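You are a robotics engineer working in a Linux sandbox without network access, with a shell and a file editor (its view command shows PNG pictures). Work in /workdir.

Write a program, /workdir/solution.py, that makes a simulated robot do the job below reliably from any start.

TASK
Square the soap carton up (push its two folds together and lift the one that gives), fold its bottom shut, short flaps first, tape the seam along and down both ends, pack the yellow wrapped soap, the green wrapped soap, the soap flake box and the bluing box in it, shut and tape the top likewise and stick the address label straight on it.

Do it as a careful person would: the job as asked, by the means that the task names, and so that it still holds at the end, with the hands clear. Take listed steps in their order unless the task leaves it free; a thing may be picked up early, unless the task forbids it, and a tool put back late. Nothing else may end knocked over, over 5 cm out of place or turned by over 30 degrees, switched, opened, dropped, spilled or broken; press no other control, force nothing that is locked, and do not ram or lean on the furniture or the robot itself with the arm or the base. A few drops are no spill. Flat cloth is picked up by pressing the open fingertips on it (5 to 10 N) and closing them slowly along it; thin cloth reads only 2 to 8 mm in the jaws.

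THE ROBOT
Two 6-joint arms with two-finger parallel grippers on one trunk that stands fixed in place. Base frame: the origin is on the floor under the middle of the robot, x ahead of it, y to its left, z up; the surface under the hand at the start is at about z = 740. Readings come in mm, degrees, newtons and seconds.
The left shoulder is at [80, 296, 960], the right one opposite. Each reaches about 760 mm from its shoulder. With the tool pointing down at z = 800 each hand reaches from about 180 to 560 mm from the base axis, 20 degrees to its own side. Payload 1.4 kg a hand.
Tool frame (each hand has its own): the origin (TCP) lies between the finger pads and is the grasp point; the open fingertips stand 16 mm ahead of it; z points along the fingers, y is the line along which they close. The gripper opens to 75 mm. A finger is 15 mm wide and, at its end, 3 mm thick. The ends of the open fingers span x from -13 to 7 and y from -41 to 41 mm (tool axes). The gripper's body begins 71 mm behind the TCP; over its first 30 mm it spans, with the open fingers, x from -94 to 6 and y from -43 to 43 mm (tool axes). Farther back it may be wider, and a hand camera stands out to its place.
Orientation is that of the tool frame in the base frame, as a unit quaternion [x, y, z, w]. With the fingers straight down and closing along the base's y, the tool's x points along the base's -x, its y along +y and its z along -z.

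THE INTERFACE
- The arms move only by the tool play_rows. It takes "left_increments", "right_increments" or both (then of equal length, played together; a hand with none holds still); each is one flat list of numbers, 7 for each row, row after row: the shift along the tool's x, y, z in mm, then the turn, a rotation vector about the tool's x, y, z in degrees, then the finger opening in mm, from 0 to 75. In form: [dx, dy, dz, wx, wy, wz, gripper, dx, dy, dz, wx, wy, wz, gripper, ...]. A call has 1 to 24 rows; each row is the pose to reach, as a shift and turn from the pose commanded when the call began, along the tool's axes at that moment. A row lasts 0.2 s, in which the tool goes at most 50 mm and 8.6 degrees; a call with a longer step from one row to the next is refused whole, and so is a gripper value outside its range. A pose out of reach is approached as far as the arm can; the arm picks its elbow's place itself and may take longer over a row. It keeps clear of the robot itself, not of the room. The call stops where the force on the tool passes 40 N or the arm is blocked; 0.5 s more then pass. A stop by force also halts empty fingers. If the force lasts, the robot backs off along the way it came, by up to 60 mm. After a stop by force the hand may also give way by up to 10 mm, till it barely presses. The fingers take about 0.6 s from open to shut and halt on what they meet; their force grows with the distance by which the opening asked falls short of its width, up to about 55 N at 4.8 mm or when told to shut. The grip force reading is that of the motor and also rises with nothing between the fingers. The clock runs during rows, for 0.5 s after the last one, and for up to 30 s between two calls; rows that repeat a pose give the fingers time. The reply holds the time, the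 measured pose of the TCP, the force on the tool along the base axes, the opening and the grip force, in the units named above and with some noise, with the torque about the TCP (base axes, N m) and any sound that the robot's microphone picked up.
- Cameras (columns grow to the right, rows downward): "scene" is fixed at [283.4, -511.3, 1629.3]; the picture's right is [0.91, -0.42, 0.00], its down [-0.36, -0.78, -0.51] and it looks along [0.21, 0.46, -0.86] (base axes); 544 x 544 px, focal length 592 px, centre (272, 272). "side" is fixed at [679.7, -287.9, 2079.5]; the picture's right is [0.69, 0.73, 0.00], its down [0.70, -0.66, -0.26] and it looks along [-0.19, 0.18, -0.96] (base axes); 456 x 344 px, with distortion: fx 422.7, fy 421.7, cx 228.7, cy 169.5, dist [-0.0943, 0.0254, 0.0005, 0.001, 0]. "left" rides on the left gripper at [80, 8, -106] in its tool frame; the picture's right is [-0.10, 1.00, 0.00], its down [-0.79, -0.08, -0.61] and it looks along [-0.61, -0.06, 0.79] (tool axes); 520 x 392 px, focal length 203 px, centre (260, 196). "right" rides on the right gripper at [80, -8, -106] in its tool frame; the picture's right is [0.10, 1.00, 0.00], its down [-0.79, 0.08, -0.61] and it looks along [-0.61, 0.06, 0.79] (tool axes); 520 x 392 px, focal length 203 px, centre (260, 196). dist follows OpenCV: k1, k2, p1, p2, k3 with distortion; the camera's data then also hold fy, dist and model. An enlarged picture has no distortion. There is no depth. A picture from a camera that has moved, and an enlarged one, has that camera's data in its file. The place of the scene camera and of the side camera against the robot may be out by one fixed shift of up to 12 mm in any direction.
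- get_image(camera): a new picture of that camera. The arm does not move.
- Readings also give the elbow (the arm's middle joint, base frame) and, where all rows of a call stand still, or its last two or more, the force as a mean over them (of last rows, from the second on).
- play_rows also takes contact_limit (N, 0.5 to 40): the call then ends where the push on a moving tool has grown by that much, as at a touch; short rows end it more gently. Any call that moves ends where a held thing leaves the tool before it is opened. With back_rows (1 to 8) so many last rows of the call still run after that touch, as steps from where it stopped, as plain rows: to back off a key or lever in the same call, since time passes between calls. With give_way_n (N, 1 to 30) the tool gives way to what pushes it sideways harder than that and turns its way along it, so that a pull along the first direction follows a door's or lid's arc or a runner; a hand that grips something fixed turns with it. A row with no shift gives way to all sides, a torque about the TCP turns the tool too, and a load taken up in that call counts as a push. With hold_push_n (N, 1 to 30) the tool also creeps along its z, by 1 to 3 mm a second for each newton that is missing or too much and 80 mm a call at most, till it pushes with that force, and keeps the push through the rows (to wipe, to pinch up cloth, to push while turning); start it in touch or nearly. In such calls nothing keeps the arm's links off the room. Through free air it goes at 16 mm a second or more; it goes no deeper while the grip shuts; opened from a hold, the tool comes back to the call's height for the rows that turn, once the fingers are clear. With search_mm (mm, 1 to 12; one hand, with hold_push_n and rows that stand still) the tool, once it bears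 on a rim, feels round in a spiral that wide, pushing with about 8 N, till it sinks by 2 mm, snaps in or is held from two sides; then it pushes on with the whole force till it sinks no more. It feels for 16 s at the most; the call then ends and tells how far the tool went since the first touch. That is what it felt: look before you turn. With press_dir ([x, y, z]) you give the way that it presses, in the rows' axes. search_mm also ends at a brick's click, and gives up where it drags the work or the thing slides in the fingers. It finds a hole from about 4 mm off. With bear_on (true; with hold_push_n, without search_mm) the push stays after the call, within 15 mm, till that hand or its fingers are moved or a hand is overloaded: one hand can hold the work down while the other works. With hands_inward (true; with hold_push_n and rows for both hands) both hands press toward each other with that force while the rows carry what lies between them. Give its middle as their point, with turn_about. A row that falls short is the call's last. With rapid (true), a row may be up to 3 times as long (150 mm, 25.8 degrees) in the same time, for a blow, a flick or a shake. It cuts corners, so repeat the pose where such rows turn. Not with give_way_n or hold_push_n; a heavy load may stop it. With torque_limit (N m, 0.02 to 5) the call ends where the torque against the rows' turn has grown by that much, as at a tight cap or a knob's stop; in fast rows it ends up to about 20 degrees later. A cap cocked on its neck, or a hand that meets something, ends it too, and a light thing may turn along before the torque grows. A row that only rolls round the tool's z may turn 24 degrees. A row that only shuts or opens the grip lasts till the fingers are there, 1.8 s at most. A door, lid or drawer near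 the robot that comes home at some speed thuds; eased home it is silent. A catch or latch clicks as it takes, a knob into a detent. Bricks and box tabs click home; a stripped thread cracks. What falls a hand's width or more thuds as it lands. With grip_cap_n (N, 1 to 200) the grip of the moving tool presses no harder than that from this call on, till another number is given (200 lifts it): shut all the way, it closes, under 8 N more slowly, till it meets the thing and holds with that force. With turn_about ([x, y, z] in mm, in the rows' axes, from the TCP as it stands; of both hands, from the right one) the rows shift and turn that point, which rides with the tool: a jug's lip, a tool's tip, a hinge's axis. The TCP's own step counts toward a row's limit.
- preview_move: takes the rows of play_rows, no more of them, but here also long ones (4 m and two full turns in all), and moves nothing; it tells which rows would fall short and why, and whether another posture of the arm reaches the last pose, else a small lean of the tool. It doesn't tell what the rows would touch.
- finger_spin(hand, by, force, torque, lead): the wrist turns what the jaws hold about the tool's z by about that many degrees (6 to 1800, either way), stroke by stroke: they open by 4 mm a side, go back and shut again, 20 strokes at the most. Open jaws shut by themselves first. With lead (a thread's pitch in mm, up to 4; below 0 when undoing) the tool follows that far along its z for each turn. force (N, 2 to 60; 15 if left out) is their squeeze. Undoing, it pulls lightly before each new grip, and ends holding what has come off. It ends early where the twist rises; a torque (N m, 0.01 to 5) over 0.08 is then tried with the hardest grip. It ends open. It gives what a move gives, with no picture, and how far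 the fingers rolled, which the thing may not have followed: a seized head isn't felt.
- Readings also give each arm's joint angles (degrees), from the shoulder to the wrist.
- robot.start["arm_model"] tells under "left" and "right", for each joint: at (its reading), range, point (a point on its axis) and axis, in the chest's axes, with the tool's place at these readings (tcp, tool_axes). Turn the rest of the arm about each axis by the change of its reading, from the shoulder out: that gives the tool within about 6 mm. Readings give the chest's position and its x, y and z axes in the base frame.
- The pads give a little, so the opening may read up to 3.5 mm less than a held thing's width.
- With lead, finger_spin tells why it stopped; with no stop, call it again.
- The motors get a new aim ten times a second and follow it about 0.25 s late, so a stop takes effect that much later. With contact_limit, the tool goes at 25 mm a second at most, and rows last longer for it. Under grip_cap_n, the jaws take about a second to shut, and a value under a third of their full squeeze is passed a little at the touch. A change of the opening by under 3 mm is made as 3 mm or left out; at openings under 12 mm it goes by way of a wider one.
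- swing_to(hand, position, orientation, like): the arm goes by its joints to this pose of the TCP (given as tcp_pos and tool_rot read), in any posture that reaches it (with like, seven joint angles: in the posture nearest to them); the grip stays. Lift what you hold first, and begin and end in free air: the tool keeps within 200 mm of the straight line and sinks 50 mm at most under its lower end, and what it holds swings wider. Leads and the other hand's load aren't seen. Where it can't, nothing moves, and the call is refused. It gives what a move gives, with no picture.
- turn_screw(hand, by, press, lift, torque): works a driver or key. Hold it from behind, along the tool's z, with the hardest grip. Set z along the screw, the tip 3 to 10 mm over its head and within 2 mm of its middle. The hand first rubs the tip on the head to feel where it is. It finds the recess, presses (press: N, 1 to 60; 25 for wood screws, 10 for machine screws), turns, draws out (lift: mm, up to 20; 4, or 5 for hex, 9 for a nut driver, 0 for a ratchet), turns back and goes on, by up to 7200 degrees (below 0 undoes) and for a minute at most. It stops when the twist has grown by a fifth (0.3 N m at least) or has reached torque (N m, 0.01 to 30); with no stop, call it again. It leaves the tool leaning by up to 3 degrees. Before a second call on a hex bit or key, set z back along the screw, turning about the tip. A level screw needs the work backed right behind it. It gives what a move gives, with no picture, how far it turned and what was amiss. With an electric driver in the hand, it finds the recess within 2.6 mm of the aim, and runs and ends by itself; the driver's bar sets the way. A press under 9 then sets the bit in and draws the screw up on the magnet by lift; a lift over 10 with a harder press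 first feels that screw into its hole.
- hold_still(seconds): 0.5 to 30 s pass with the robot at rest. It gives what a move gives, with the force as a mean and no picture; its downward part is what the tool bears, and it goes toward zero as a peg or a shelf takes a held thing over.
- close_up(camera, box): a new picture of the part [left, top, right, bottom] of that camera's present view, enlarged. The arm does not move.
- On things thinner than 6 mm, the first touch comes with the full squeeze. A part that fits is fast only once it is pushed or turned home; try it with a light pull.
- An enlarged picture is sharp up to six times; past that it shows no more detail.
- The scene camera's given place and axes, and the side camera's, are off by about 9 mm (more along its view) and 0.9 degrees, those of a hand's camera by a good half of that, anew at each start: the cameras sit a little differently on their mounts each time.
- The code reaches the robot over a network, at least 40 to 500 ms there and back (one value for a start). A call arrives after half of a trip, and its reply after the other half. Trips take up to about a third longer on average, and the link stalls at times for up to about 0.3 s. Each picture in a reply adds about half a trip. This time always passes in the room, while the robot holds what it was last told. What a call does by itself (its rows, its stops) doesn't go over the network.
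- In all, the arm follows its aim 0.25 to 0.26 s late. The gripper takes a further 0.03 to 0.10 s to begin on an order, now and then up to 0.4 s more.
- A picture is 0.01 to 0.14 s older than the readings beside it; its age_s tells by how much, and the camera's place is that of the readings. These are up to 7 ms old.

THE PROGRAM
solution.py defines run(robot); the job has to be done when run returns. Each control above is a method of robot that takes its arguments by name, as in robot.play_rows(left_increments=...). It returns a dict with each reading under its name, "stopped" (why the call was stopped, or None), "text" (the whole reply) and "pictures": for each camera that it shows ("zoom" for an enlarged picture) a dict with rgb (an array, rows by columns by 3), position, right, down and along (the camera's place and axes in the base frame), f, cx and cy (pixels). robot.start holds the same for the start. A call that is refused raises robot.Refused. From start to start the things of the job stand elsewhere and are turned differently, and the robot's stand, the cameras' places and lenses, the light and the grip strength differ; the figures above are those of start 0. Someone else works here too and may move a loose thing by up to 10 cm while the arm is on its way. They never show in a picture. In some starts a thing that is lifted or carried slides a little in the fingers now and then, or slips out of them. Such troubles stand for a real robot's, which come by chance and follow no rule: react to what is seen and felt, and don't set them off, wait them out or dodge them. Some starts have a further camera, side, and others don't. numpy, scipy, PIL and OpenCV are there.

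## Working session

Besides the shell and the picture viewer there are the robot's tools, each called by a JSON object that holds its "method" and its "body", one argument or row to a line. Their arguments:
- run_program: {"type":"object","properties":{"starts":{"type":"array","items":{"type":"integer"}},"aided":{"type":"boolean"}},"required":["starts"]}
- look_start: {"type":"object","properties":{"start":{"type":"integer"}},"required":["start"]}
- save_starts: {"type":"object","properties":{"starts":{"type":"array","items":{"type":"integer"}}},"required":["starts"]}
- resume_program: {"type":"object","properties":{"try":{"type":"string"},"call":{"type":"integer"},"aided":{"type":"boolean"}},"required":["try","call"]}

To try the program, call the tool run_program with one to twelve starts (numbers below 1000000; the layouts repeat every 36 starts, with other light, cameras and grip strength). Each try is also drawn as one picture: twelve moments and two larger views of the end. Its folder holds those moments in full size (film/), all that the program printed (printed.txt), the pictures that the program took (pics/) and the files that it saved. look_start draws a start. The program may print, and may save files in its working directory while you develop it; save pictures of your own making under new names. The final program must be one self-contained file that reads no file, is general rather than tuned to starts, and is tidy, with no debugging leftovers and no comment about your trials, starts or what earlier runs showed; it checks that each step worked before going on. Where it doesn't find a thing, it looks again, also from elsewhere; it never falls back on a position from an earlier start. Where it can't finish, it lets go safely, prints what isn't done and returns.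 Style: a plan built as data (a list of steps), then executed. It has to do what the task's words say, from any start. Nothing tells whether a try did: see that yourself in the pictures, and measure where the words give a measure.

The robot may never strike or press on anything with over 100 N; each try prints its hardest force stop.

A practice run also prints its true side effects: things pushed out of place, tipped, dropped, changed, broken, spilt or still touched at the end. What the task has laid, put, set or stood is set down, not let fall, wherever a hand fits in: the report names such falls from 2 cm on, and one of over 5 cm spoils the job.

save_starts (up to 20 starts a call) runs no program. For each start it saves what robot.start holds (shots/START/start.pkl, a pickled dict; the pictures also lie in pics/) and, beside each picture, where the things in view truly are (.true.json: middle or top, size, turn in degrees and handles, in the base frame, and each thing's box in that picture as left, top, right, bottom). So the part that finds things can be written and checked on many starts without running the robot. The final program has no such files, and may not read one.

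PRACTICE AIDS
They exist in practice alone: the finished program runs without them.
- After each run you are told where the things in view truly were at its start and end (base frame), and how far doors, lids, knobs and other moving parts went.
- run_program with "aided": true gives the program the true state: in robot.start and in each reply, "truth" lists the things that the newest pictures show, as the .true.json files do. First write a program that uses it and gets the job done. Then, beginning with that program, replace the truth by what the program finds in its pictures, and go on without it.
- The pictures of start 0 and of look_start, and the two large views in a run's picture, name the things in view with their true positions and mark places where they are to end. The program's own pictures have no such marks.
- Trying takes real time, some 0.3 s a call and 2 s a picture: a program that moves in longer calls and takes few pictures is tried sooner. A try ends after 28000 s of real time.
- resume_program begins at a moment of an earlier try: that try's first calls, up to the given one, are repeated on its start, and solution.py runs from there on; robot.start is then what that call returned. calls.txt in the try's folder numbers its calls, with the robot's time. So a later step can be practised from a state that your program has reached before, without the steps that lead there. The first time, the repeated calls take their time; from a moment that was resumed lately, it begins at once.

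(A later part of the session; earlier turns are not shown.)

```bash
cd /workdir; W=170 dev/lg 071 76 | grep -v "^ gun \|^ carry\|^ misses\|^ pinch\|^ square\|^ over\|^ 131\|^ 35\|^ 72\|^ released\|^ crease\|^ grip" | head -120
```

```text
--- 0 find the things
calibrated {'left': 1299, 'right': 1261, 'scene': 188} 0.22197591831141766
 table 287.5 257.5 carton [462.8 -276.8 740 ] -13.5 gun [695.6 -640.9 769 ] 28 label [548.8 111.8 815 ] {'bluin': [482.0, -34.0], 'green': [364.0, 20.0], 'soap ': [597.0,
 frame [-9.4 -2.3 0 ] 1.06 resid [0.2 0.3 0.6 0.4 0.7 1.5 1.2]
DONE 0 find the things call 20 t=57.6 real 114 cpu 34
--- 1 make room
places [384 -230 740] 4.0 route 2 work [429 -185 740] cost 5.2 3.2
 v0064_thing m=0.82 sl [366 19.8 759 ] moved 2 0.8 wrapped soap err [1.8 -0.9 0 ] -0.2 tilt 0
 put l t=92 p [333.1 174.3 762 ] err [-3.1 1.4 1.1] [0.3 0.4 0.2] F [-1.4 0.5 3.9] op 43.8 room 42
 put r t=92 p [315.3 -385.1 995.1] err [-2.2 -1.4 -1.2] [-0 0.4 -0.2] F [2.1 -0.4 0.3] op 75.0 room 14
 v0105_thing m=0.82 sl [482.2 -36.5 756 ] moved 2 0.0 bluing box err [1 -2.3 0 ] -0.7 tilt 0
STOP ['stopped in row 4 (left hand): the held thing left the tool; the commanded pose is now the measured one']
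TROUBLE make room stopped: stopped in row 4 (left hand): the held thing left the tool; the commanded pose is now the measured one [('make_room', 1774), ('shift_good', 163
 l t=117 p [477 -39.8 823.7] err [0 0 0] [0 0 0] F [-0.3 -0.5 -0.2] op 22.2 room 12
 r t=117 p [315.1 -384.8 994.9] err [-2.4 -1.1 -1.4] [-0 0.4 -0.2] F [0.5 -0.2 -0.5] op 75.0 room 14
STOP ['stopped in row 1 (left hand): the held thing left the tool; the commanded pose is now the measured one']
 v0129_carton m=0.30 slr [444.5 -360.2 746.5] -13.5 moved 2 0.0 wall 2 err [1.2 -1.8 -0.6] -0.1 TRUE [443.3 -358.4 747.1] yaw -13.4 top [97 -23 0] walls 2.0 {}
 searched bluing box 0.5144364472217354
places [384 -230 740] 4.0 route 2 work [429 -185 740] cost 3.7 3.2
 v0145_thing m=0.77 sl [488.8 -42.5 756 ] moved 12 0.0 bluing box err [0.4 -3.4 0 ] 0.3 tilt 0
STOP ['stopped in row 4 (left hand): the held thing left the tool; the commanded pose is now the measured one']
TROUBLE make room stopped: stopped in row 4 (left hand): the held thing left the tool; the commanded pose is now the measured one [('make_room', 1774), ('shift_good', 163
 l t=162 p [482.9 -47.1 820.5] err [0 0 0] [0 0 0] F [-0.5 -0.1 0.3] op 7.3 room 6
 r t=162 p [255.1 -366.9 951.1] err [0 1.4 -0.4] [0.4 0.5 -0.7] F [-0.6 -0.9 -0.2] op 75.0 room 11
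 v0174_carton m=0.29 slr [443 -360.9 746.5] -12.5 moved 2 1.0 wall 2 err [-0.3 -2.6 -0.6] 0.9 TRUE [443.3 -358.4 747.1] yaw -13.4 top [97 -23 0] walls 2.0 {}
 searched bluing box 0.4939731569017644
places [384 -246 740] 4.0 route 2 work [429 -185 740] cost 4.1 3.2
 v0204_thing m=0.80 sl [495 -48.8 756 ] moved 3 0.0 bluing box err [1.5 -1.8 0 ] -0.7 tilt 0
 put l t=233 p [331.6 54.5 768.9] err [-0.1 -0.6 8.8] [-0.1 -0.2 -0.3] F [1.3 -1.6 5.4] op 46.0 room 50
 put r t=233 p [317 -385.6 996 ] err [-0.6 -1.9 -0.3] [0.3 0.8 -1.3] F [1.9 -0.4 0.5] op 75.0 room 14
DONE 1 make room call 116 t=238.8 real 299 cpu 65
--- 2 draw the flat carton near
 v0245_carton m=0.38 slr [443 -360.9 746.5] -13.2 moved 0 0.7 wall 2 err [-0.3 -2.6 -0.6] 0.2 TRUE [443.3 -358.4 747.1] yaw -13.4 top [97 -23 0] walls 2.0 {}
 LAG l 76 F 7.5 draw_near
 LAG l 83 F 8.1 draw_near
 dragged l t=255 p [339.9 -183.8 765.3] err [43.3 -43.9 55.7] [-11.7 -8.2 2.8] F [4.2 -1.2 6.8] op 0.0 room 16
 dragged r t=255 p [389.1 -423.5 768.8] err [20.3 -13.8 14.9] [-1.9 -4.3 -1.4] F [3.9 -4 6 ] op 0.0 room 41
 v0258_carton m=0.33 slr [392.9 -323.5 746.5] 2.7 moved 8 1.3 wall 2 err [-0.2 -1.6 -0.6] -0.1 TRUE [393.1 -321.9 747.1] yaw 2.8 top [100 5 0] walls 2.0 {}
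DONE 2 draw the flat carton near call 127 t=262.0 real 329 cpu 70
--- 3 square the carton up
 v0264_carton m=0.35 slr [392.9 -324.2 746.5] 2.7 moved 1 0.0 wall 2 err [-0.2 -2.1 -0.5] -0.1 TRUE [393.1 -322.1 747 ] yaw 2.8 top [100 5 0] walls 2.0 {}
 LAG l 54 F 16.7 square_up
 LAG l 69 F 24.2 square_up
 LAG r 118 F 22.7 square_up
 v0308_carton m=0.26 slr [390.6 -232.1 828.3] 3.0 moved 10 0.3 wall 86 err [0.7 -3.7 -0.4] 0.2 TRUE [389.9 -228.4 828.8] yaw 2.8 top [100 5 0] walls 89.1 {}
DONE 3 square the carton up call 148 t=317.9 real 390 cpu 81
--- 4 turn it bottom up
 v0324_carton m=0.37 slr [389.8 -227.1 828.5] 2.4 moved 5 0.5 wall 90 err [-0.1 1.3 -0.3] -0.3 TRUE [389.9 -228.4 828.8] yaw 2.8 top [100 5 0] walls 89.1 {}
 v0365_carton m=0.35 slr [432 -188.8 876.5] 33.9 moved 5 1.1 err [2.2 -1.5 0.5] -0.7 TRUE [429.8 -187.2 876 ] yaw 34.6 top [0 0 -100] walls 85.2 {'ft': 2}
DONE 4 turn it bottom up call 170 t=374.2 real 457 cpu 96
--- 5 fold the bottom's short flaps
 v0383_carton m=0.37 slr [431.2 -188 876.5] 34.6 moved 1 0.6 err [1.4 -0.8 0.5] -0.0 TRUE [429.9 -187.2 876 ] yaw 34.6 top [0 0 -100] walls 85.2 {}
 v0413_carton m=0.33 slr [429.8 -177 876.5] 35.6 moved 11 3.2 {'left': 109, 'right': 108} err [0.2 4.7 0.5] -0.8 TRUE [429.5 -181.7 876 ] yaw 36.3 top [0 0 -100] walls 87
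DONE 5 fold the bottom's short flaps call 188 t=417.9 real 509 cpu 108
--- 6 fold the bottom's far long flap
 v0421_carton m=0.33 slr [429.8 -177.8 876.5] 35.3 moved 1 0.3 {'far': -1} err [0.3 3.9 0.5] -1.1 TRUE [429.4 -181.7 876 ] yaw 36.3 top [0 0 -100] walls 87.5 {'bb': -1, '
 v0443_carton m=0.31 slr [429.8 -179.2 876.5] 33.8 moved 2 1.4 {'far': 41} err [-0.3 2.9 0.5] -1.2 TRUE [430 -182.2 876 ] yaw 35.1 top [0 0 -100] walls 87.8 {'bb': 43, 'f
DONE 6 fold the bottom's far long flap call 207 t=448.0 real 548 cpu 112
--- 7 fold the bottom's near long flap
 v0451_carton m=0.35 slr [429 -180.8 876.5] 34.4 moved 2 0.6 {'near': 0} err [-1 1.4 0.5] -0.7 TRUE [430 -182.2 876 ] yaw 35.1 top [0 0 -100] walls 87.8 {'bb': 43, 'fb': 
 v0475_carton m=0.36 slr [431.2 -180 876.5] 33.9 moved 2 0.5 {'near': 43} err [-0.5 1.1 0.5] -0.0 TRUE [431.7 -181.1 876 ] yaw 34.0 top [0 0 -100] walls 88.1 {'bb': 43, '
DONE 7 fold the bottom's near long flap call 227 t=480.4 real 589 cpu 117
--- 8 tape the bottom
 shift gun [233 33.2 -13.5 0 0 0 0 ] 1.1 [89.4 0 ]
 v0485_thing m=0.66 sr [574 -637.8 769 ] moved 1 0.4 red tape gun err [-0.8 2.1 0 ] -1.1 tilt 0
 v0507_thing m=0.56 sr [497 -600.8 769 ] moved 3 2.0 red tape gun err [-0 2.7 0 ] -1.5 tilt 0
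 v0515_carton m=0.27 slr [432.8 -181.5 876.5] 33.9 moved 2 0.0 err [1 -0.4 0.5] -0.3 TRUE [431.7 -181.1 876 ] yaw 34.3 top [0 0 -100] walls 88.1 {'bb': 43, 'fb': 42, 'lb'
 LAG l 95 F 16.3 press_flaps_shut
 pressed l t=523 p [382.3 -105.9 944 ] err [31.7 -40.4 68.4] [-12.1 -10 -0.4] F [0.8 -0.8 16.3] op 54.4 room 45
 pressed r t=523 p [356.5 -702.5 824.9] err [-3.3 -2 -4 ] [0.5 0.5 -1.1] F [0.2 -1.1 -1.6] op 51.8 room 20
 v0522_carton m=0.23 slr [433.5 -183.8 876.5] 33.9 moved 2 0.0 err [1.8 -3.1 0.5] -0.6 TRUE [431.7 -180.7 876 ] yaw 34.6 top [0 0 -100] walls 87.8 {'bb': 90, 'fb': 91, 'l
 far hold [62.4 39.1 43.1 -59.6] 0.2
 v0533_thing m=0.75 sr [497 -598.5 769 ] moved 2 1.4 red tape gun err [0.5 4.3 0 ] -0.1 tilt 0
 LAG l 74 F 13.7 run_tape
 LAG l 97 F 13.6 run_tape
 LAG l 69 F 11.4 run_tape
 LAG l 70 F 7.8 run_tape
 LAG l 70 F 9.1 run_tape
 LAG l 63 F 10.5 run_tape
 v0634_carton m=0.26 slr [419 -151 876.5] 42.8 moved 36 8.8 err [-2.7 0.1 0.5] 0.4 TRUE [421.7 -151.1 876 ] yaw 42.4 top [0 0 -100] walls 87.9 {'bb': 90, 'bt': 2, 'fb': 9
 tape s [28 39 -99 -99 -99 -99 -99 -99 -99 -99 -99 -99] l [16 22 32 38 40 41 30 14 -99 -99 -1 2] r [5 13 14 12 10 13 14 5 -99 -99 -99 -99]
TROUBLE tape the bottom the tape does not run the whole way [('tape', 2417)]
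 l t=634 p [344.9 65.7 1083.1] err [-0.1 0.7 -1.9] [0.2 0.3 0.2] F [2.8 -0.4 2.1] op 0.0 room 32
 r t=634 p [255.8 -354.9 953.8] err [0.8 0.1 1.8] [0.2 0.4 -1.1] F [0.8 -2.7 0.2] op 51.9 room 18
 v0641_carton m=0.27 slr [420.5 -153.2 876.5] 41.1 moved 3 1.7 err [-1.2 -2.2 0.5] -1.3 TRUE [421.7 -151.1 876 ] yaw 42.4 top [0 0 -100] walls 87.9 {'bb': 90, 'fb': 90, '
 v0647_carton m=0.27 slr [423.5 -151 876.5] 41.9 moved 4 0.8 err [1.8 0.1 0.5] -0.5 TRUE [421.7 -151.1 876 ] yaw 42.4 top [0 0 -100] walls 87.9 {'bb': 90, 'fb': 90, 'lb':
 LAG l 82 F 19.6 press_flaps_shut
 pressed l t=655 p [351.9 -69.6 944.5] err [21.4 -26.5 64.5] [-9.6 -7.5 0.4] F [-1.5 0.6 19.5] op 55.0 room 48
 pressed r t=655 p [257.5 -355.6 954.1] err [2.5 -0.6 2.1] [0.2 0.3 -1 ] F [-1.3 2.5 -0.8] op 51.9 room 11
 v0655_carton m=0.27 slr [418.5 -155.2 876.5] 41.0 moved 7 0.8 err [-1 -2.3 0.5] -1.8 TRUE [419.5 -153 876 ] yaw 42.8 top [0 0 -100] walls 87.9 {'bb': 90, 'fb': 90, 'ft':
 far hold [60 40 40 -60] 0.0
 v0665_thing m=0.81 sr [498.5 -610.2 769 ] moved 12 1.1 red tape gun err [-0.6 3.1 0 ] -0.3 tilt 0
 LAG l 62 F 19.0 run_tape
 LAG l 84 F 20.5 run_tape
 LAG l 65 F 11.3 run_tape
 LAG l 67 F 10.1 run_tape
 LAG l 59 F 12.1 run_tape
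 v0755_carton m=0.28 slr [418.5 -156.8 876.5] 41.3 moved 2 0.3 err [-1.7 -3.1 0.5] -1.5 TRUE [420.2 -153.6 876 ] yaw 42.8 top [0 0 -100] walls 87.9 {'bb': 90, 'fb': 90, '
 tape s [33 -99 -99 -99 -99 -99 -99 -99 -99 -99 -99 -99] l [16 24 32 36 37 39 28 15 -99 -99 96 88] r [-99 11 12 16 16 12 15 5 -99 -99 -99 -99]
DONE 8 tape the bottom call 378 t=760.1 real 918 cpu 141
--- 9 turn it upright
 v0768_carton m=0.22 slr [420 -153 876.5] 42.3 moved 4 1.0 err [-0.2 0.6 0.5] -0.5 TRUE [420.2 -153.6 876 ] yaw 42.8 top [0 0 -100] walls 87.9 {'bb': 90, 'fb': 90, 'ft': 
 LAG l 53 F 7.5 pinch_evenly
 v0799_carton m=0.31 slr [427.5 -197.2 792.2] 36.2 moved 12 1.2 err [2 -2.5 0.2] 0.3 TRUE [425.5 -194.8 792 ] yaw 35.9 top [0 0 100] walls 87.9 {'bb': 90, 'ft': 1, 'rb': 
DONE 9 turn it upright call 400 t=802.8 real 959 cpu 146
--- 10 pack the yellow wrapped soap
 v0802_carton m=0.30 slr [427.5 -198 792.2] 36.2 moved 1 0.0 err [2 -3.2 0.2] 0.3 TRUE [425.5 -194.8 792 ] yaw 35.9 top [0 0 100] walls 87.9 {'bb': 90, 'ft': 1, 'rb': 99}
 v0814_thing m=0.89 sr [402.8 124 759 ] moved 3 0.5 wrapped soap err [1.4 2.7 0 ] 0.3 tilt 0
 put l t=843 p [327.6 323.1 992.9] err [-2.1 -0.5 -3.4] [-0.2 0.5 0.2] F [0.4 0 0.1] op 0.0 room 17
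 put r t=843 p [476.6 -207.5 769.2] err [-4.4 -4.8 -0.8] [-0.3 1.6 -0.7] F [-4.4 -1.5 2.3] op 43.9 room 49
 v0849_thing m=0.71 sr [468.7 -194.2 766 ] moved 2 0.0 wrapped soap err [0.5 -2.7 0 ] -1.9 tilt 4
DONE 10 pack the yellow wrapped soap call 427 t=852.3 real 998 cpu 151
--- 11 pack the green wrapped soap
 v0852_carton m=0.23 slr [425.2 -197.2 792.2] 35.9 moved 2 0.3 err [0.5 -2 0.2] 0.0 TRUE [424.8 -195.3 792 ] yaw 35.9 top [0 0 100] walls 87.9 {'fb': 90, 'ft': 1, 'rb': 9
 v0861_thing m=0.83 sr [335.5 174 759 ] moved 7 0.0 wrapped soap err [2 3.9 0 ] -0.1 tilt 0
STOP ['stopped in row 1 (right hand): the held thing left the tool; the commanded pose is now the measured one']
 LAG r 425 F 3.5 travel
TROUBLE pack the green wrapped soap stopped: stopped in row 1 (right hand): the held thing left the tool; the commanded pose is now the measured one [('pack', 1672), ('pu
 l t=879 p [327.1 323 992.7] err [-2.6 -0.6 -3.6] [-0.3 0.7 0.2] F [0.6 0.5 0.7] op 0.0 room 17
 r t=879 p [334.1 186.4 821.9] err [0 0 0] [0 0 0] F [-0.9 -2.8 -1.9] op 0.0 room 7
```

```bash
cd /workdir; cat dev/cache.out | tail -3; cat dev/dryA.out dev/dryB.out
```

```text
69 167.5 302.5 [ 307.  -216.5  740. ] [ 593.8 -623.7  769. ] 7.7321012970024965
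70 282.5 292.5 [ 525.5 -204.6  740. ] [ 635.5 -621.   769. ] 26.430672158980297
71 282.5 352.5 [ 420.3 -143.6  740. ] [ 703.9 -527.   769. ] 31.416311823318296
layout 0 sim 993 s, 133 pics, cpu 53
   make room: {'l~feeder': 1}
   turn it bottom up: {'l~robot': -19, 'limit r J4': 0}
   fold the bottom's short flaps: {'limit r J4': 0}
   tape the bottom: {'limit l J3': 0, 'limit l J4': 0}
   turn it upright: {'l~robot': -8}
   fold the top's near long flap: {'strain fold_long_flap': -9, 'l~robot': 3}
   tape the top: {'limit l J3': 0}
   stick the label on: {'arms': -6}
layout 2 sim 989 s, 133 pics, cpu 63
   turn it bottom up: {'limit r J4': 0}
   fold the bottom's short flaps: {'limit r J4': 0}
   tape the bottom: {'limit l J3': 0, 'limit l J4': 0}
   turn it upright: {'l~robot': -8}
   pack the green wrapped soap: {'l~bluing ': -19}
   fold the top's near long flap: {'strain fold_long_flap': -9, 'l~robot': 3}
   tape the top: {'limit l J3': 0}
   stick the label on: {'arms': 0}
layout 4 sim 51 s, 4 pics, cpu 8
   TROUBLE make room: no free place for the bluing box ['make_room', 'shift_good']
layout 6 sim 948 s, 131 pics, cpu 48
   turn it bottom up: {'limit r J4': 0}
   fold the bottom's short flaps: {'limit r J4': 0}
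   tape the bottom: {'limit l J3': 0, 'limit l J4': 0}
   turn it upright: {'l~robot': -8}
   pack the bluing box: {'l~feeder': 1}
   fold the top's near long flap: {'strain fold_long_flap': -9, 'l~robot': 3}
   tape the top: {'limit l J3': 0}
   stick the label on: {'arms': 0}
layout 8 sim 970 s, 133 pics, cpu 43
   turn it bottom up: {'limit r J4': 0}
   fold the bottom's short flaps: {'limit r J4': 0}
   tape the bottom: {'limit l J3': 0, 'limit l J4': 0}
   turn it upright: {'l~robot': -8}
   fold the top's near long flap: {'strain fold_long_flap': -9, 'l~robot': 3}
   tape the top: {'limit l J3': 0}
   stick the label on: {'arms': 0}
layout 10 sim 380 s, 59 pics, cpu 25
   turn it bottom up: {'limit r J4': 0}
   fold the bottom's short flaps: {'limit r J4': 0}
   tape the bottom: {'limit l J3': -1, 'limit l J4': 0}
   turn it upright: {'l~robot': 3}
   TROUBLE pack the yellow wrapped soap: the fingers missed the yellow wrapped soap ['pack', 'hand_over', 'shift_good', 'pick']
layout 12 sim 1021 s, 135 pics, cpu 48
   turn it bottom up: {'limit r J4': 0}
   fold the bottom's short flaps: {'limit r J4': 0}
   tape the bottom: {'limit l J3': 0, 'limit l J4': 0}
   turn it upright: {'l~robot': -8}
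   fold the top's near long flap: {'strain fold_long_flap': -9, 'l~robot': 3}
   tape the top: {'limit l J3': 0}
   stick the label on: {'arms': -6}
layout 14 sim 511 s, 75 pics, cpu 36
   turn it bottom up: {'limit r J4': 0}
   fold the bottom's short flaps: {'limit r J4': 0}
   tape the bottom: {'arms': 5, 'limit l J3': -1, 'limit l J4': 0}
   TROUBLE pack the soap flake box: no way to take hold of the soap flake box ['pack', 'hand_over', 'shift_good', 'pick']
layout 16 sim 955 s, 131 pics, cpu 67
   turn it bottom up: {'limit r J4': 0}
   fold the bottom's short flaps: {'limit r J4': 0}
   tape the bottom: {'limit l J3': -1, 'limit l J4': 0}
   turn it upright: {'l~robot': 3}
   fold the top's near long flap: {'strain fold_long_flap': -8}
   tape the top: {'limit l J3': 0}
   stick the label on: {'arms': 0}
layout 18 sim 944 s, 131 pics, cpu 66
   turn it bottom up: {'limit r J4': 0}
   fold the bottom's short flaps: {'limit r J4': 0}
   tape the bottom: {'limit l J3': -1, 'limit l J4': 0}
   turn it upright: {'l~robot': 3}
   fold the top's near long flap: {'strain fold_long_flap': -8}
   tape the top: {'limit l J3': 0}
   stick the label on: {'arms': 0}
layout 20 sim 990 s, 133 pics, cpu 62
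   turn it bottom up: {'limit r J4': 0}
   fold the bottom's short flaps: {'limit r J4': 0}
   tape the bottom: {'limit l J3': -1, 'limit l J4': 0}
   turn it upright: {'l~robot': 2}
   fold the top's near long flap: {'strain fold_long_flap': -8}
   tape the top: {'limit l J3': 0}
   stick the label on: {'arms': 0}
layout 22 sim 1001 s, 135 pics, cpu 69
   square the carton up: {'r~gun': -11}
   turn it bottom up: {'limit r J4': 0}
   fold the bottom's short flaps: {'limit r J4': 0}
   tape the bottom: {'arms': 5, 'limit l J3': -1, 'limit l J4': 0}
   tape the top: {'limit l J3': 0}
   stick the label on: {'arms': -1}
layout 24 sim 947 s, 131 pics, cpu 65
   turn it bottom up: {'limit r J4': 0}
   fold the bottom's short flaps: {'limit r J4': 0}
   tape the bottom: {'limit l J3': 0, 'limit l J4': 0}
   turn it upright: {'l~robot': -8}
   fold the top's near long flap: {'strain fold_long_flap': -9, 'l~robot': 3}
   tape the top: {'limit l J3': 0}
   stick the label on: {'arms': 0}
layout 26 sim 910 s, 129 pics, cpu 65
   draw the flat carton near: {'l~bluing ': -5}
   turn it bottom up: {'limit r J4': 0}
   fold the bottom's short flaps: {'limit r J4': 0}
   tape the bottom: {'limit l J3': 0, 'limit l J4': 0}
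   turn it upright: {'l~robot': -8}
   pack the yellow wrapped soap: {'l~feeder': -6}
   pack the soap flake box: {'l~feeder': -3}
   fold the top's near long flap: {'strain fold_long_flap': -9, 'l~robot': 3}
   tape the top: {'limit l J3': 0}
   stick the label on: {'arms': 0}
layout 28 sim 943 s, 131 pics, cpu 58
   square the carton up: {'r~gun': -5}
   turn it bottom up: {'limit r J4': 0}
   fold the bottom's short flaps: {'limit r J4': 0}
   tape the bottom: {'limit l J3': 0, 'limit l J4': 0}
   turn it upright: {'l~robot': -8}
   fold the top's near long flap: {'strain fold_long_flap': -9, 'l~robot': 3}
   tape the top: {'limit l J3': 0}
   stick the label on: {'arms': -6}
layout 30 sim 956 s, 125 pics, cpu 64
   square the carton up: {'r~gun': -2}
   turn it bottom up: {'l~robot': 1, 'limit r J4': 0}
   fold the bottom's short flaps: {'limit r J4': 0}
   tape the bottom: {'limit l J3': 0}
   turn it upright: {'l~robot': -28}
   fold the top's near long flap: {'strain fold_long_flap': -10, 'l~robot': -13}
   tape the top: {'l~feeder': -2}
   stick the label on: {'arms': -3}
layout 1 sim 992 s, 133 pics, cpu 59
   turn it bottom up: {'l~robot': -2, 'limit r J4': 0}
   fold the bottom's short flaps: {'limit r J4': 0}
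   tape the bottom: {'limit l J3': 0, 'limit l J4': 0}
   turn it upright: {'l~robot': -8}
   fold the top's near long flap: {'strain fold_long_flap': -9, 'l~robot': 3}
   tape the top: {'limit l J3': 0}
   stick the label on: {'arms': 0}
layout 3 sim 948 s, 125 pics, cpu 68
   make room: {'l~green w': 2}
   turn it bottom up: {'limit r J4': 0}
   fold the bottom's short flaps: {'limit r J4': 0}
   tape the bottom: {'limit l J3': 0, 'limit l J4': 0}
   turn it upright: {'l~robot': -8}
   fold the top's near long flap: {'strain fold_long_flap': -9, 'l~robot': 3}
   tape the top: {'limit l J3': 0}
   stick the label on: {'arms': -6}
layout 5 sim 645 s, 88 pics, cpu 46
   square the carton up: {'r~gun': -1}
   turn it bottom up: {'limit r J4': 0}
   fold the bottom's short flaps: {'limit r J4': 0}
   tape the bottom: {'arms': 10, 'limit l J3': -1, 'limit l J4': 0}
   turn it upright: {'l~robot': 3}
   TROUBLE pack the bluing box: no free place for the bluing box ['pack', 'hand_over', 'shift_good']
layout 7 sim 971 s, 133 pics, cpu 38
   square the carton up: {'r~gun': -1}
   turn it bottom up: {'l~robot': -7, 'limit r J4': 0}
   fold the bottom's short flaps: {'limit r J4': 0}
   tape the bottom: {'limit l J3': 0, 'limit l J4': 0}
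   turn it upright: {'l~robot': -8}
   fold the top's near long flap: {'strain fold_long_flap': -9, 'l~robot': 3}
   tape the top: {'limit l J3': 0}
   stick the label on: {'arms': -6}
layout 9 sim 952 s, 131 pics, cpu 47
   turn it bottom up: {'limit r J4': 0}
   fold the bottom's short flaps: {'limit r J4': 0}
   tape the bottom: {'limit l J3': 0, 'limit l J4': 0}
   turn it upright: {'l~robot': -8}
   fold the top's near long flap: {'strain fold_long_flap': -9, 'l~robot': 3}
   tape the top: {'limit l J3': 0}
   stick the label on: {'arms': 0}
layout 11 sim 1023 s, 135 pics, cpu 47
   turn it bottom up: {'limit r J4': 0}
   fold the bottom's short flaps: {'limit r J4': 0}
   tape the bottom: {'limit l J3': -1, 'limit l J4': 0}
   turn it upright: {'l~robot': 3}
   pack the yellow wrapped soap: {'l~green w': -19}
   fold the top's near long flap: {'strain fold_long_flap': -8}
   tape the top: {'limit l J3': 0}
   put the tape gun back: {'strain shift_gun': -8}
   stick the label on: {'arms': 0}
layout 13 sim 979 s, 133 pics, cpu 63
   turn it bottom up: {'limit r J4': 0}
   fold the bottom's short flaps: {'limit r J4': 0}
   tape the bottom: {'limit l J3': -1, 'limit l J4': 0}
   turn it upright: {'l~robot': 3}
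   fold the top's near long flap: {'strain fold_long_flap': -8}
   tape the top: {'limit l J3': 0}
   stick the label on: {'arms': 0}
layout 15 sim 987 s, 133 pics, cpu 63
   turn it bottom up: {'limit r J4': 0}
   fold the bottom's short flaps: {'limit r J4': 0}
   tape the bottom: {'limit l J3': 0, 'limit l J4': 0}
   turn it upright: {'l~robot': -8}
   fold the top's near long flap: {'strain fold_long_flap': -9, 'l~robot': 3}
   tape the top: {'limit l J3': 0}
   stick the label on: {'arms': -6}
layout 17 sim 977 s, 133 pics, cpu 61
   turn it bottom up: {'l~robot': -1, 'limit r J4': 0}
   fold the bottom's short flaps: {'limit r J4': 0}
   tape the bottom: {'limit l J3': 0, 'limit l J4': 0}
   turn it upright: {'l~robot': -8}
   fold the top's near long flap: {'strain fold_long_flap': -9, 'l~robot': 3}
   tape the top: {'limit l J3': 0}
   stick the label on: {'arms': 0}
layout 19 sim 39 s, 2 pics, cpu 11
   TROUBLE make room: no way to take hold of the soap flake box ['make_room', 'shift_good', 'pick']
layout 21 sim 1037 s, 135 pics, cpu 64
   square the carton up: {'r~gun': -11}
   turn it bottom up: {'l~robot': -3, 'limit r J4': 0}
   fold the bottom's short flaps: {'limit r J4': 0}
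   tape the bottom: {'limit l J3': 0, 'limit l J4': 0}
   turn it upright: {'l~robot': -8}
   fold the top's near long flap: {'strain fold_long_flap': -9, 'l~robot': 3}
   tape the top: {'limit l J3': 0}
   stick the label on: {'arms': -6}
layout 23 sim 951 s, 131 pics, cpu 65
   turn it bottom up: {'limit r J4': 0}
   fold the bottom's short flaps: {'limit r J4': 0}
   tape the bottom: {'limit l J3': 0, 'limit l J4': 0}
   turn it upright: {'l~robot': -8}
   fold the top's near long flap: {'strain fold_long_flap': -9, 'l~robot': 3}
   tape the top: {'limit l J3': 0}
   stick the label on: {'arms': 0}
layout 25 sim 979 s, 133 pics, cpu 68
   turn it bottom up: {'limit r J4': 0}
   fold the bottom's short flaps: {'limit r J4': 0}
   tape the bottom: {'arms': 9, 'limit l J3': -1, 'limit l J4': 0}
   tape the top: {'limit l J3': 0}
   stick the label on: {'arms': 0}
layout 27 sim 914 s, 129 pics, cpu 57
   turn it bottom up: {'limit r J4': 0}
   fold the bottom's short flaps: {'limit r J4': 0}
   tape the bottom: {'limit l J3': 0, 'limit l J4': 0}
   turn it upright: {'l~robot': -8}
   fold the top's near long flap: {'strain fold_long_flap': -9, 'l~robot': 3}
   tape the top: {'limit l J3': 0}
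   stick the label on: {'arms': 0}
layout 29 sim 971 s, 129 pics, cpu 67
   turn it bottom up: {'l~robot': -11, 'limit r J4': 0}
   fold the bottom's short flaps: {'limit r J4': 0}
   tape the bottom: {'limit l J3': 0, 'limit l J4': 0}
   turn it upright: {'l~robot': -8}
   fold the top's near long flap: {'strain fold_long_flap': -9, 'l~robot': 3}
   tape the top: {'l~feeder': -3, 'limit l J3': 0}
   stick the label on: {'arms': 0}
layout 31 sim 911 s, 129 pics, cpu 64
   turn it bottom up: {'limit r J4': 0}
   fold the bottom's short flaps: {'limit r J4': 0}
   tape the bottom: {'limit l J3': 0, 'limit l J4': 0}
   turn it upright: {'l~robot': -8}
   fold the top's near long flap: {'strain fold_long_flap': -9, 'l~robot': 3}
   tape the top: {'limit l J3': 0}
   stick the label on: {'arms': 0}
```

```bash
cd /workdir
W=190 dev/lg 071 76 "pack the green wrapped soap stopped" | tail -n +4 | grep -v "^ r t=\|LAG" | head -40; echo ======; W=150 dev/lg 071 76 "8 tape" | grep "^ gun " | head -28;
```

```text
 v0889_carton m=0.27 slr [426 -198 792.2] 35.9 moved 1 0.0 err [1.2 -2.7 0.2] 0.0 TRUE [424.8 -195.3 792 ] yaw 35.9 top [0 0 100] walls 87.9 {'bb': 90, 'ft': 1, 'rb': 90}
 in carton green wrapped soap 0.2631699922833308 [37.1 62.2 11.8]
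 searched green wrapped soap 0.6703403649099178
 v0896_carton m=0.25 slr [423.8 -198.8 792.2] 35.9 moved 2 0.0 err [-1 -3.5 0.2] 0.0 TRUE [424.8 -195.3 792 ] yaw 35.9 top [0 0 100] walls 87.9 {'bb': 90, 'ft': 1, 'rb': 90}
 v0915_thing m=0.83 sr [333.2 175 759 ] moved 5 0.0 wrapped soap err [2.8 4 0 ] -0.1 tilt 0
 put l t=943 p [328.4 322.2 994.7] err [-1.3 -1.4 -1.6] [-0.5 0 -0.5] F [-0.1 -0.5 0.9] op 0.0 room 17
 put r t=943 p [419.2 -249.4 773.9] err [-2.7 -0.9 2.8] [-0.2 0.1 -0 ] F [-0.5 -0.4 2.6] op 43.8 room 48
 v0948_thing m=0.71 sr [406.8 -235 766 ] moved 3 0.8 wrapped soap err [-1.1 -2.4 1 ] -0.4 tilt 3
DONE 11 pack the green wrapped soap call 484 t=951.5 real 1100 cpu 170
--- 12 pack the soap flake box
 v0964_thing m=0.92 sl [334.8 47.5 756 ] moved 2 1.0 bluing box err [1 -1.6 0 ] 0.9 tilt 0
 put l t=986 p [340.9 166.2 763.5] err [0.2 -2.6 1.3] [-0.3 -0.8 -0.5] F [-0.2 0.1 2.9] op 45.8 room 55
 put r t=986 p [422.4 -248.4 973.8] err [3.6 0.6 0.8] [-0.1 -0.1 -0.2] F [0.9 0.5 -0.8] op 52.8 room 7
 v0995_thing m=0.75 sl [596.8 -79.8 759 ] moved 2 0.0 soap flake box err [-0.3 -2.7 0 ] -0.6 tilt 0
TROUBLE pack the soap flake box the fingers missed the soap flake box [('pack', 1668), ('hand_over', 1650), ('shift_good', 1638), ('pick', 1568)]
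 l t=1011 p [592.7 -85.1 777.2] err [0.6 -5 10.1] [-0.9 -0.6 0 ] F [-3.6 0.8 0.5] op 0.0 room 14
======
 gun ready t=555 [0.3 -170.9 -48.9] op 21.9 gun err [3.1 -2.1 -1.8] TRUE [431.7 -181 876 ] yaw 34.6
 gun wall t=559 [-0.6 -130.5 -57.6] op 21.9 
 gun over t=564 [-5.5 -87.1 9.1] op 21.9 
 gun down t=567 [-4.3 -99.4 7.1] op 21.9 r 
 gun mid t=569 [-1.8 -24.8 7.1] op 21.9 rr gun err [2.9 -3.4 -5.1] TRUE [431.4 -181 876 ] yaw 34.6
 gun end t=582 [4.1 104.1 10.7] op 21.9 rrrrrr 
 gun drop t=585 [-6.4 137.5 1.3] op 21.9 rrrrrr 
 gun off t=586 [7.9 141.3 -2.2] op 21.9 rrrrrr 
 gun wall2 t=588 [1.1 122 6.6] op 21.9 rrrrrr 
 gun half t=590 [14 127.2 -4.2] op 21.9 rrrrrr 
 gun drop t=594 [-5.9 139.2 -2.1] op 21.9 rrrrrr 
 gun off t=595 [6.6 139.9 -18 ] op 21.9 rrrrrr 
 gun wall2 t=597 [0.3 128.7 -18.1] op 21.9 rrrrrr 
 gun half t=598 [3.4 129.1 -37.7] op 21.9 rrrrrr 
 gun bottom t=600 [3.7 129.7 -57.7] op 21.9 rrrrrr gun err [0 -12 2.2] TRUE [435 -178.6 876 ] yaw 34.6
 gun cut t=610 [5.5 52.2 63.6] op 21.9 rrrrrrs gun err [0.1 -8.1 -2.2] TRUE [421.6 -151.5 876.3] yaw 42.4
 gun ready t=688 [0.6 -173.8 -48.5] op 21.9 rrrrrrs gun err [7.3 -2.2 -1.1] TRUE [420.5 -153.6 876 ] yaw 42.8
 gun wall t=691 [0.2 -133.1 -54.5] op 21.9 rrrrrrsr 
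 gun over t=696 [-7.3 -89 10.3] op 21.9 r 
 gun down t=699 [-1.5 -106.6 7.5] op 21.8 r 
 gun mid t=701 [-2.7 -24 8.1] op 21.8 rr gun err [7.2 -3.5 -3.3] TRUE [420.5 -153.6 876 ] yaw 42.8
 gun end t=713 [6.1 103.6 11.2] op 21.8 rrrrr 
 gun drop t=716 [0.3 147.7 -7.2] op 21.8 rrrrr 
 gun off t=718 [3.8 136.4 -14.6] op 21.8 rrrrr 
 gun wall2 t=720 [-0.7 123.9 -10.3] op 21.8 rrrrrr 
 gun half t=721 [1.3 124.7 -37.5] op 21.8 rrrrrrr 
 gun bottom t=723 [3.6 125.1 -56.2] op 21.8 rrrrrrr gun err [6.1 -12.1 3 ] TRUE [420.2 -153.6 876 ] yaw 42.8
 gun cut t=732 [3.8 50.8 66.7] op 21.8 rrrrrrrs gun err [6.4 -6.9 -1 ] TRUE [420.2 -153.6 876 ] yaw 42.8
```

```bash
cd /workdir; W=110 dev/lg 071 77 "8 tape" | grep "^ gun \(end\|drop\|off\|wall2\|half\|bottom\|cut\)\|^ tape\|DONE 8" | head -20; for s in 78 79; do echo == $s;  W=110 dev/lg 071 $s "8 tape" | grep "^ gun \(end\|drop\|off\|wall2\|half\|bottom\|cut\)" | head -10; done; echo; W=200 dev/lg 071 77 "9 turn it up" | grep -v "^ [a-z]* [lr] t=" | head -24
```

```text
 gun end t=424 [2.4 110.1 14.5] op 21.9 rrrrrr 
 gun drop t=427 [-5.7 150.9 -3.9] op 21.9 rrrrrr 
 gun off t=428 [0.5 143.8 -11.9] op 21.9 rrrrrr 
 gun wall2 t=430 [-6.7 126.4 -6.3] op 21.9 rrrrrrr 
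 gun half t=432 [-3.7 126 -34.3] op 21.9 rrrrrrrr 
 gun bottom t=433 [-3.8 126 -55.3] op 21.9 rrrrrrrr gun err [2.7 -9.4 6 ] TRUE [423.3 -175.6 876 ] yaw 34.0
 gun cut t=442 [0.1 59.2 65.9] op 21.9 rrrrrrrrs gun err [4.3 -6.2 2.2] TRUE [416.6 -143.3 876 ] yaw 47.0
 tape s [66 51 44 39 33 27 28 46 9 51 -99 -99] l [18 26 38 43 46 47 26 22 -99 -99 79 79] r [1 3 4 5 2 2 4 1 -9
 gun end t=539 [1.9 109.8 13.3] op 21.9 rrrrrr 
 gun drop t=542 [-4.2 153.4 -7.3] op 21.9 rrrrrr 
 gun off t=543 [1.3 142.9 -11.7] op 21.9 rrrrrr 
 gun wall2 t=545 [-8.7 121 -6.6] op 21.9 rrrrrrr 
 gun half t=546 [-6.4 121.4 -35.2] op 21.9 rrrrrrrr 
 gun bottom t=548 [-6.2 121.4 -54.2] op 21.9 rrrrrrrr gun err [2.9 -10.6 5 ] TRUE [420.7 -143.8 876 ] yaw 48.7
 gun cut t=556 [-0.2 60.1 65.3] op 21.9 rrrrrrrrs gun err [5.4 -6.1 1.6] TRUE [421 -143.6 876 ] yaw 48.7
 tape s [67 51 43 41 35 30 30 39 43 62 -99 -99] l [15 24 36 43 47 48 30 16 -99 -99 87 88] r [-99 4 6 4 3 3 4 4
DONE 8 tape the bottom call 303 t=582.7 real 767 cpu 121
 gun end t=1154 [3.9 111.1 15.1] op 21.9 rrrrrr 
 gun drop t=1157 [-4.3 154.5 -3.7] op 21.9 rrrrrr 
 gun off t=1158 [0.6 140.8 -11.2] op 21.9 rrrrrr 
== 78
 gun end t=451 [1.3 108 11.8] op 21.8 rrrrrr 
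 gun drop t=454 [-2.4 154.1 -8.1] op 21.8 rrrrrr 
 gun off t=455 [1.2 145.1 -15.4] op 21.8 rrrrrr 
 gun wall2 t=457 [-6.3 126.7 -10.1] op 21.8 rrrrrrr 
 gun half t=459 [-2.7 127.1 -37 ] op 21.8 rrrrrrrr 
 gun bottom t=460 [-2.8 127.7 -56.1] op 21.8 rrrrrrrr gun err [4.2 -9.7 4 ] TRUE [412.9 -172.6 876 ] yaw 33.2
 gun cut t=470 [2.4 58.7 63.4] op 21.8 rrrrrrrrs gun err [3.2 -6.6 -2 ] TRUE [397.6 -144.8 876 ] yaw 40.2
 gun end t=977 [0.2 108.9 14.3] op 21.8 rrrrr 
 gun drop t=980 [-3.3 154.1 -3.3] op 21.8 rrrrrr 
 gun off t=982 [2 144.3 -9.2] op 21.8 rrrrrr 
== 79
 gun end t=441 [2.1 109.4 11 ] op 21.8 rrrrrrr 
 gun drop t=444 [-2.8 153.4 -8 ] op 21.8 rrrrrrr 
 gun off t=445 [2.4 143.3 -13.6] op 21.8 rrrrrrr 
 gun wall2 t=447 [-7.1 124.6 -10.5] op 21.8 rrrrrrrr 
 gun half t=449 [-4 125.2 -37.3] op 21.8 rrrrrrrrr 
 gun bottom t=450 [-3.6 125.3 -57.3] op 21.8 rrrrrrrrr gun err [1.9 -11 3.1] TRUE [411 -174 876] yaw 33.8
 gun cut t=459 [0.5 58.6 60.5] op 21.8 rrrrrrrrrs gun err [2.3 -6 -1.1] TRUE [401.1 -159.4 876 ] yaw 38.5
 gun end t=946 [2.3 109.1 12.3] op 21.8 rrrrrrr 
 gun drop t=948 [-3.3 153.9 -5.9] op 21.8 rrrrrrr 
 gun off t=950 [2.1 143.8 -11.6] op 21.8 rrrrrrr 

--- 9 turn it upright
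 pinch left [46.4 34.4 -16.7] 0.4
 pinch right [59 53.6 -17.9] 0.2
 v0592_carton m=0.25 slr [420 -144 876.5] 48.6 moved 2 0.9 err [-1.2 -0.3 0.5] -0.0 TRUE [421.2 -143.7 876 ] yaw 48.7 top [0 0 -100] walls 87.7 {'bb': 90, 'fb': 90, 'lb': 102, 'rb': 102}
 LAG l 53 F 5.7 pinch_evenly
 misses [1.2 0 1.1] [1.3 0 9.1]
 misses [-1 0 1.6] [1.1 0 1.6]
 pinched TRUE [423.4 -142.9 881.4] yaw 49.9 top [0 -3 -100] walls 87.8 {'bb': 90, 'fb': 90, 'lb': 102, 'rb': 102}
 LAG l 55 F 6.6 carry
 carry TRUE [451 -160.2 845.1] yaw 36.2 top [-77 -58 26] walls 87.8 {'bb': 90, 'fb': 90, 'lb': 100, 'rb': 100}
 carry TRUE [413.3 -182.8 843.9] yaw 36.5 top [-80 -60 7] walls 87.7 {'bb': 90, 'fb': 90, 'lb': 100, 'rb': 100}
 carry TRUE [485.6 -143.6 828.1] yaw 36.1 top [-81 -59 0] walls 87.7 {'fb': 90, 'lb': 100, 'rb': 100}
 weak 0.13
 v0625_carton m=0.28 slr [476.5 -137.4 828.4] 35.0 moved 71 90.0 wall 88 err [-2.8 3.5 0.3] 0.2 TRUE [479.2 -140.9 828.1] yaw 34.8 top [-82 -57 0] walls 87.7 {'fb': 90, 'lb': 100}
TROUBLE turn it upright the carton has slipped from the fingers [('turn_upright', 1987), ('carry', 1939)]
 l t=626 p [345.2 64.6 1085.2] err [0.2 -0.4 0.2] [0 -0.1 -0 ] F [1.1 -1.6 -0.5] op 0.0 room 31
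 r t=626 p [252.9 -353.1 951.3] err [-2.1 1.9 -0.7] [0.3 0 0.1] F [2.1 -1.4 0.3] op 0.0 room 17
 v0638_carton m=0.30 slr [476.5 -137.4 828.4] 34.7 moved 0 0.3 wall 88 err [-2.8 3.5 0.3] -0.1 TRUE [479.2 -140.9 828.1] yaw 34.8 top [-82 -57 0] walls 87.7 {'fb': 90, 'lb': 100}
 pinch left [54.4 35.1 -18.6] 0.0
 pinch right [54.9 59.6 -18.1] 0.4
 v0646_carton m=0.25 slr [476.5 -137.4 828.4] 35.3 moved 0 0.6 wall 88 err [-2.8 3.4 0.2] 0.5 TRUE [479.3 -140.8 828.2] yaw 34.8 top [-82 -57 0] walls 87.7 {'lb': 100, 'rb': 100}
 LAG l 64 F 8.0 pinch_evenly
 misses [-2.4 0 0.6] [2.9 -0 6 ]
 LAG l 63 F 6.0 pinch_evenly
```

```bash
cd /workdir; export OMP_NUM_THREADS=1 OPENBLAS_NUM_THREADS=1; grep -h "plan soap\|plan bluing" runs/071_start76/log.txt | tail -4; tail -12 runs/071_start76/calls.txt | cut -c1-200; ls runs/071_start76/pics | tail -5; for s in 76 78 79; do W=130 dev/lg 071 $s "9 turn it up" | grep "^ carry TRUE" | head -3; done; tail -n 30 dev/dryA.out | grep -v "limit\|stick the label on: {'arms\|strain fold_long" | tail -8;  tail -n 22 dev/dryB.out | grep -v "limit\|stick the label on: {'arms\|strain fold_long" | tail -8
```

```text
   plan soap f right [ -5.8  10.5  23.1 -14.2] 23.5
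   plan soap f left [  7.6 -16.6  32.   -6.8] 12.4
   plan bluing left [ 8.   0.2 -0.   6.8] 0.0
   plan soap f left [  7.6 -16.6  32.   -6.8] 12.4
501 990.2 s play_rows
502 995.4 s play_rows
503 995.7 s close_up
504 996.1 s close_up
505 998.6 s play_rows
506 999.7 s play_rows
507 1000.9 s play_rows
508 1002.0 s play_rows
509 1003.6 s play_rows
510 1004.8 s play_rows
511 1010.6 s play_rows
512 1010.9 s get_image
549_zoom.png
550_zoom.json
550_zoom.png
559_scene.json
559_scene.png
 carry TRUE [412.5 -206.1 848 ] yaw 39.5 top [-19 -10 98] walls 87.9 {'fb': 90, 'ft': 1, 'lb': 100, 'rb': 100}
 carry TRUE [387.9 -217.8 843.4] yaw 36.6 top [-52 -35 78] walls 87.9 {'fb': 90, 'ft': 1, 'lb': 100, 'rb': 99}
 carry TRUE [431.4 -197.2 792 ] yaw 36.7 top [0 0 100] walls 87.9 {'fb': 90, 'ft': 1, 'lb': 100, 'rb': 99}
 carry TRUE [435.9 -165.2 861.6] yaw 36.1 top [-70 -48 53] walls 89.3 {'fb': 91, 'ft': 1, 'lb': 100, 'rb': 99}
 carry TRUE [377.7 -204.9 848.6] yaw 35.3 top [-46 -31 83] walls 89.3 {'fb': 91, 'ft': 1, 'lb': 100, 'rb': 99}
 carry TRUE [424.5 -179.3 792 ] yaw 36.5 top [0 0 100] walls 89.3 {'fb': 91, 'ft': 1, 'lb': 100, 'rb': 98}
 carry TRUE [412.4 -181.5 840.8] yaw 36.8 top [-43 -30 85] walls 89.6 {'fb': 91, 'ft': 1, 'lb': 101, 'rb': 99}
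 carry TRUE [378.6 -203.6 839.4] yaw 35.9 top [-58 -41 70] walls 89.6 {'fb': 91, 'ft': 1, 'lb': 101, 'rb': 99}
 carry TRUE [416 -185.8 792 ] yaw 37.7 top [0 0 100] walls 89.7 {'fb': 91, 'ft': 1, 'lb': 101, 'rb': 99}
   turn it upright: {'l~robot': -8}
layout 30 sim 956 s, 125 pics, cpu 64
   square the carton up: {'r~gun': -2}
   turn it upright: {'l~robot': -28}
   tape the top: {'l~feeder': -2}
layout 32 sim 997 s, 133 pics, cpu 68
   make room: {'l~feeder': 3}
   turn it upright: {'l~robot': -8}
   turn it upright: {'l~robot': -8}
layout 29 sim 971 s, 129 pics, cpu 67
   turn it upright: {'l~robot': -8}
layout 31 sim 911 s, 129 pics, cpu 64
   turn it upright: {'l~robot': -8}
```

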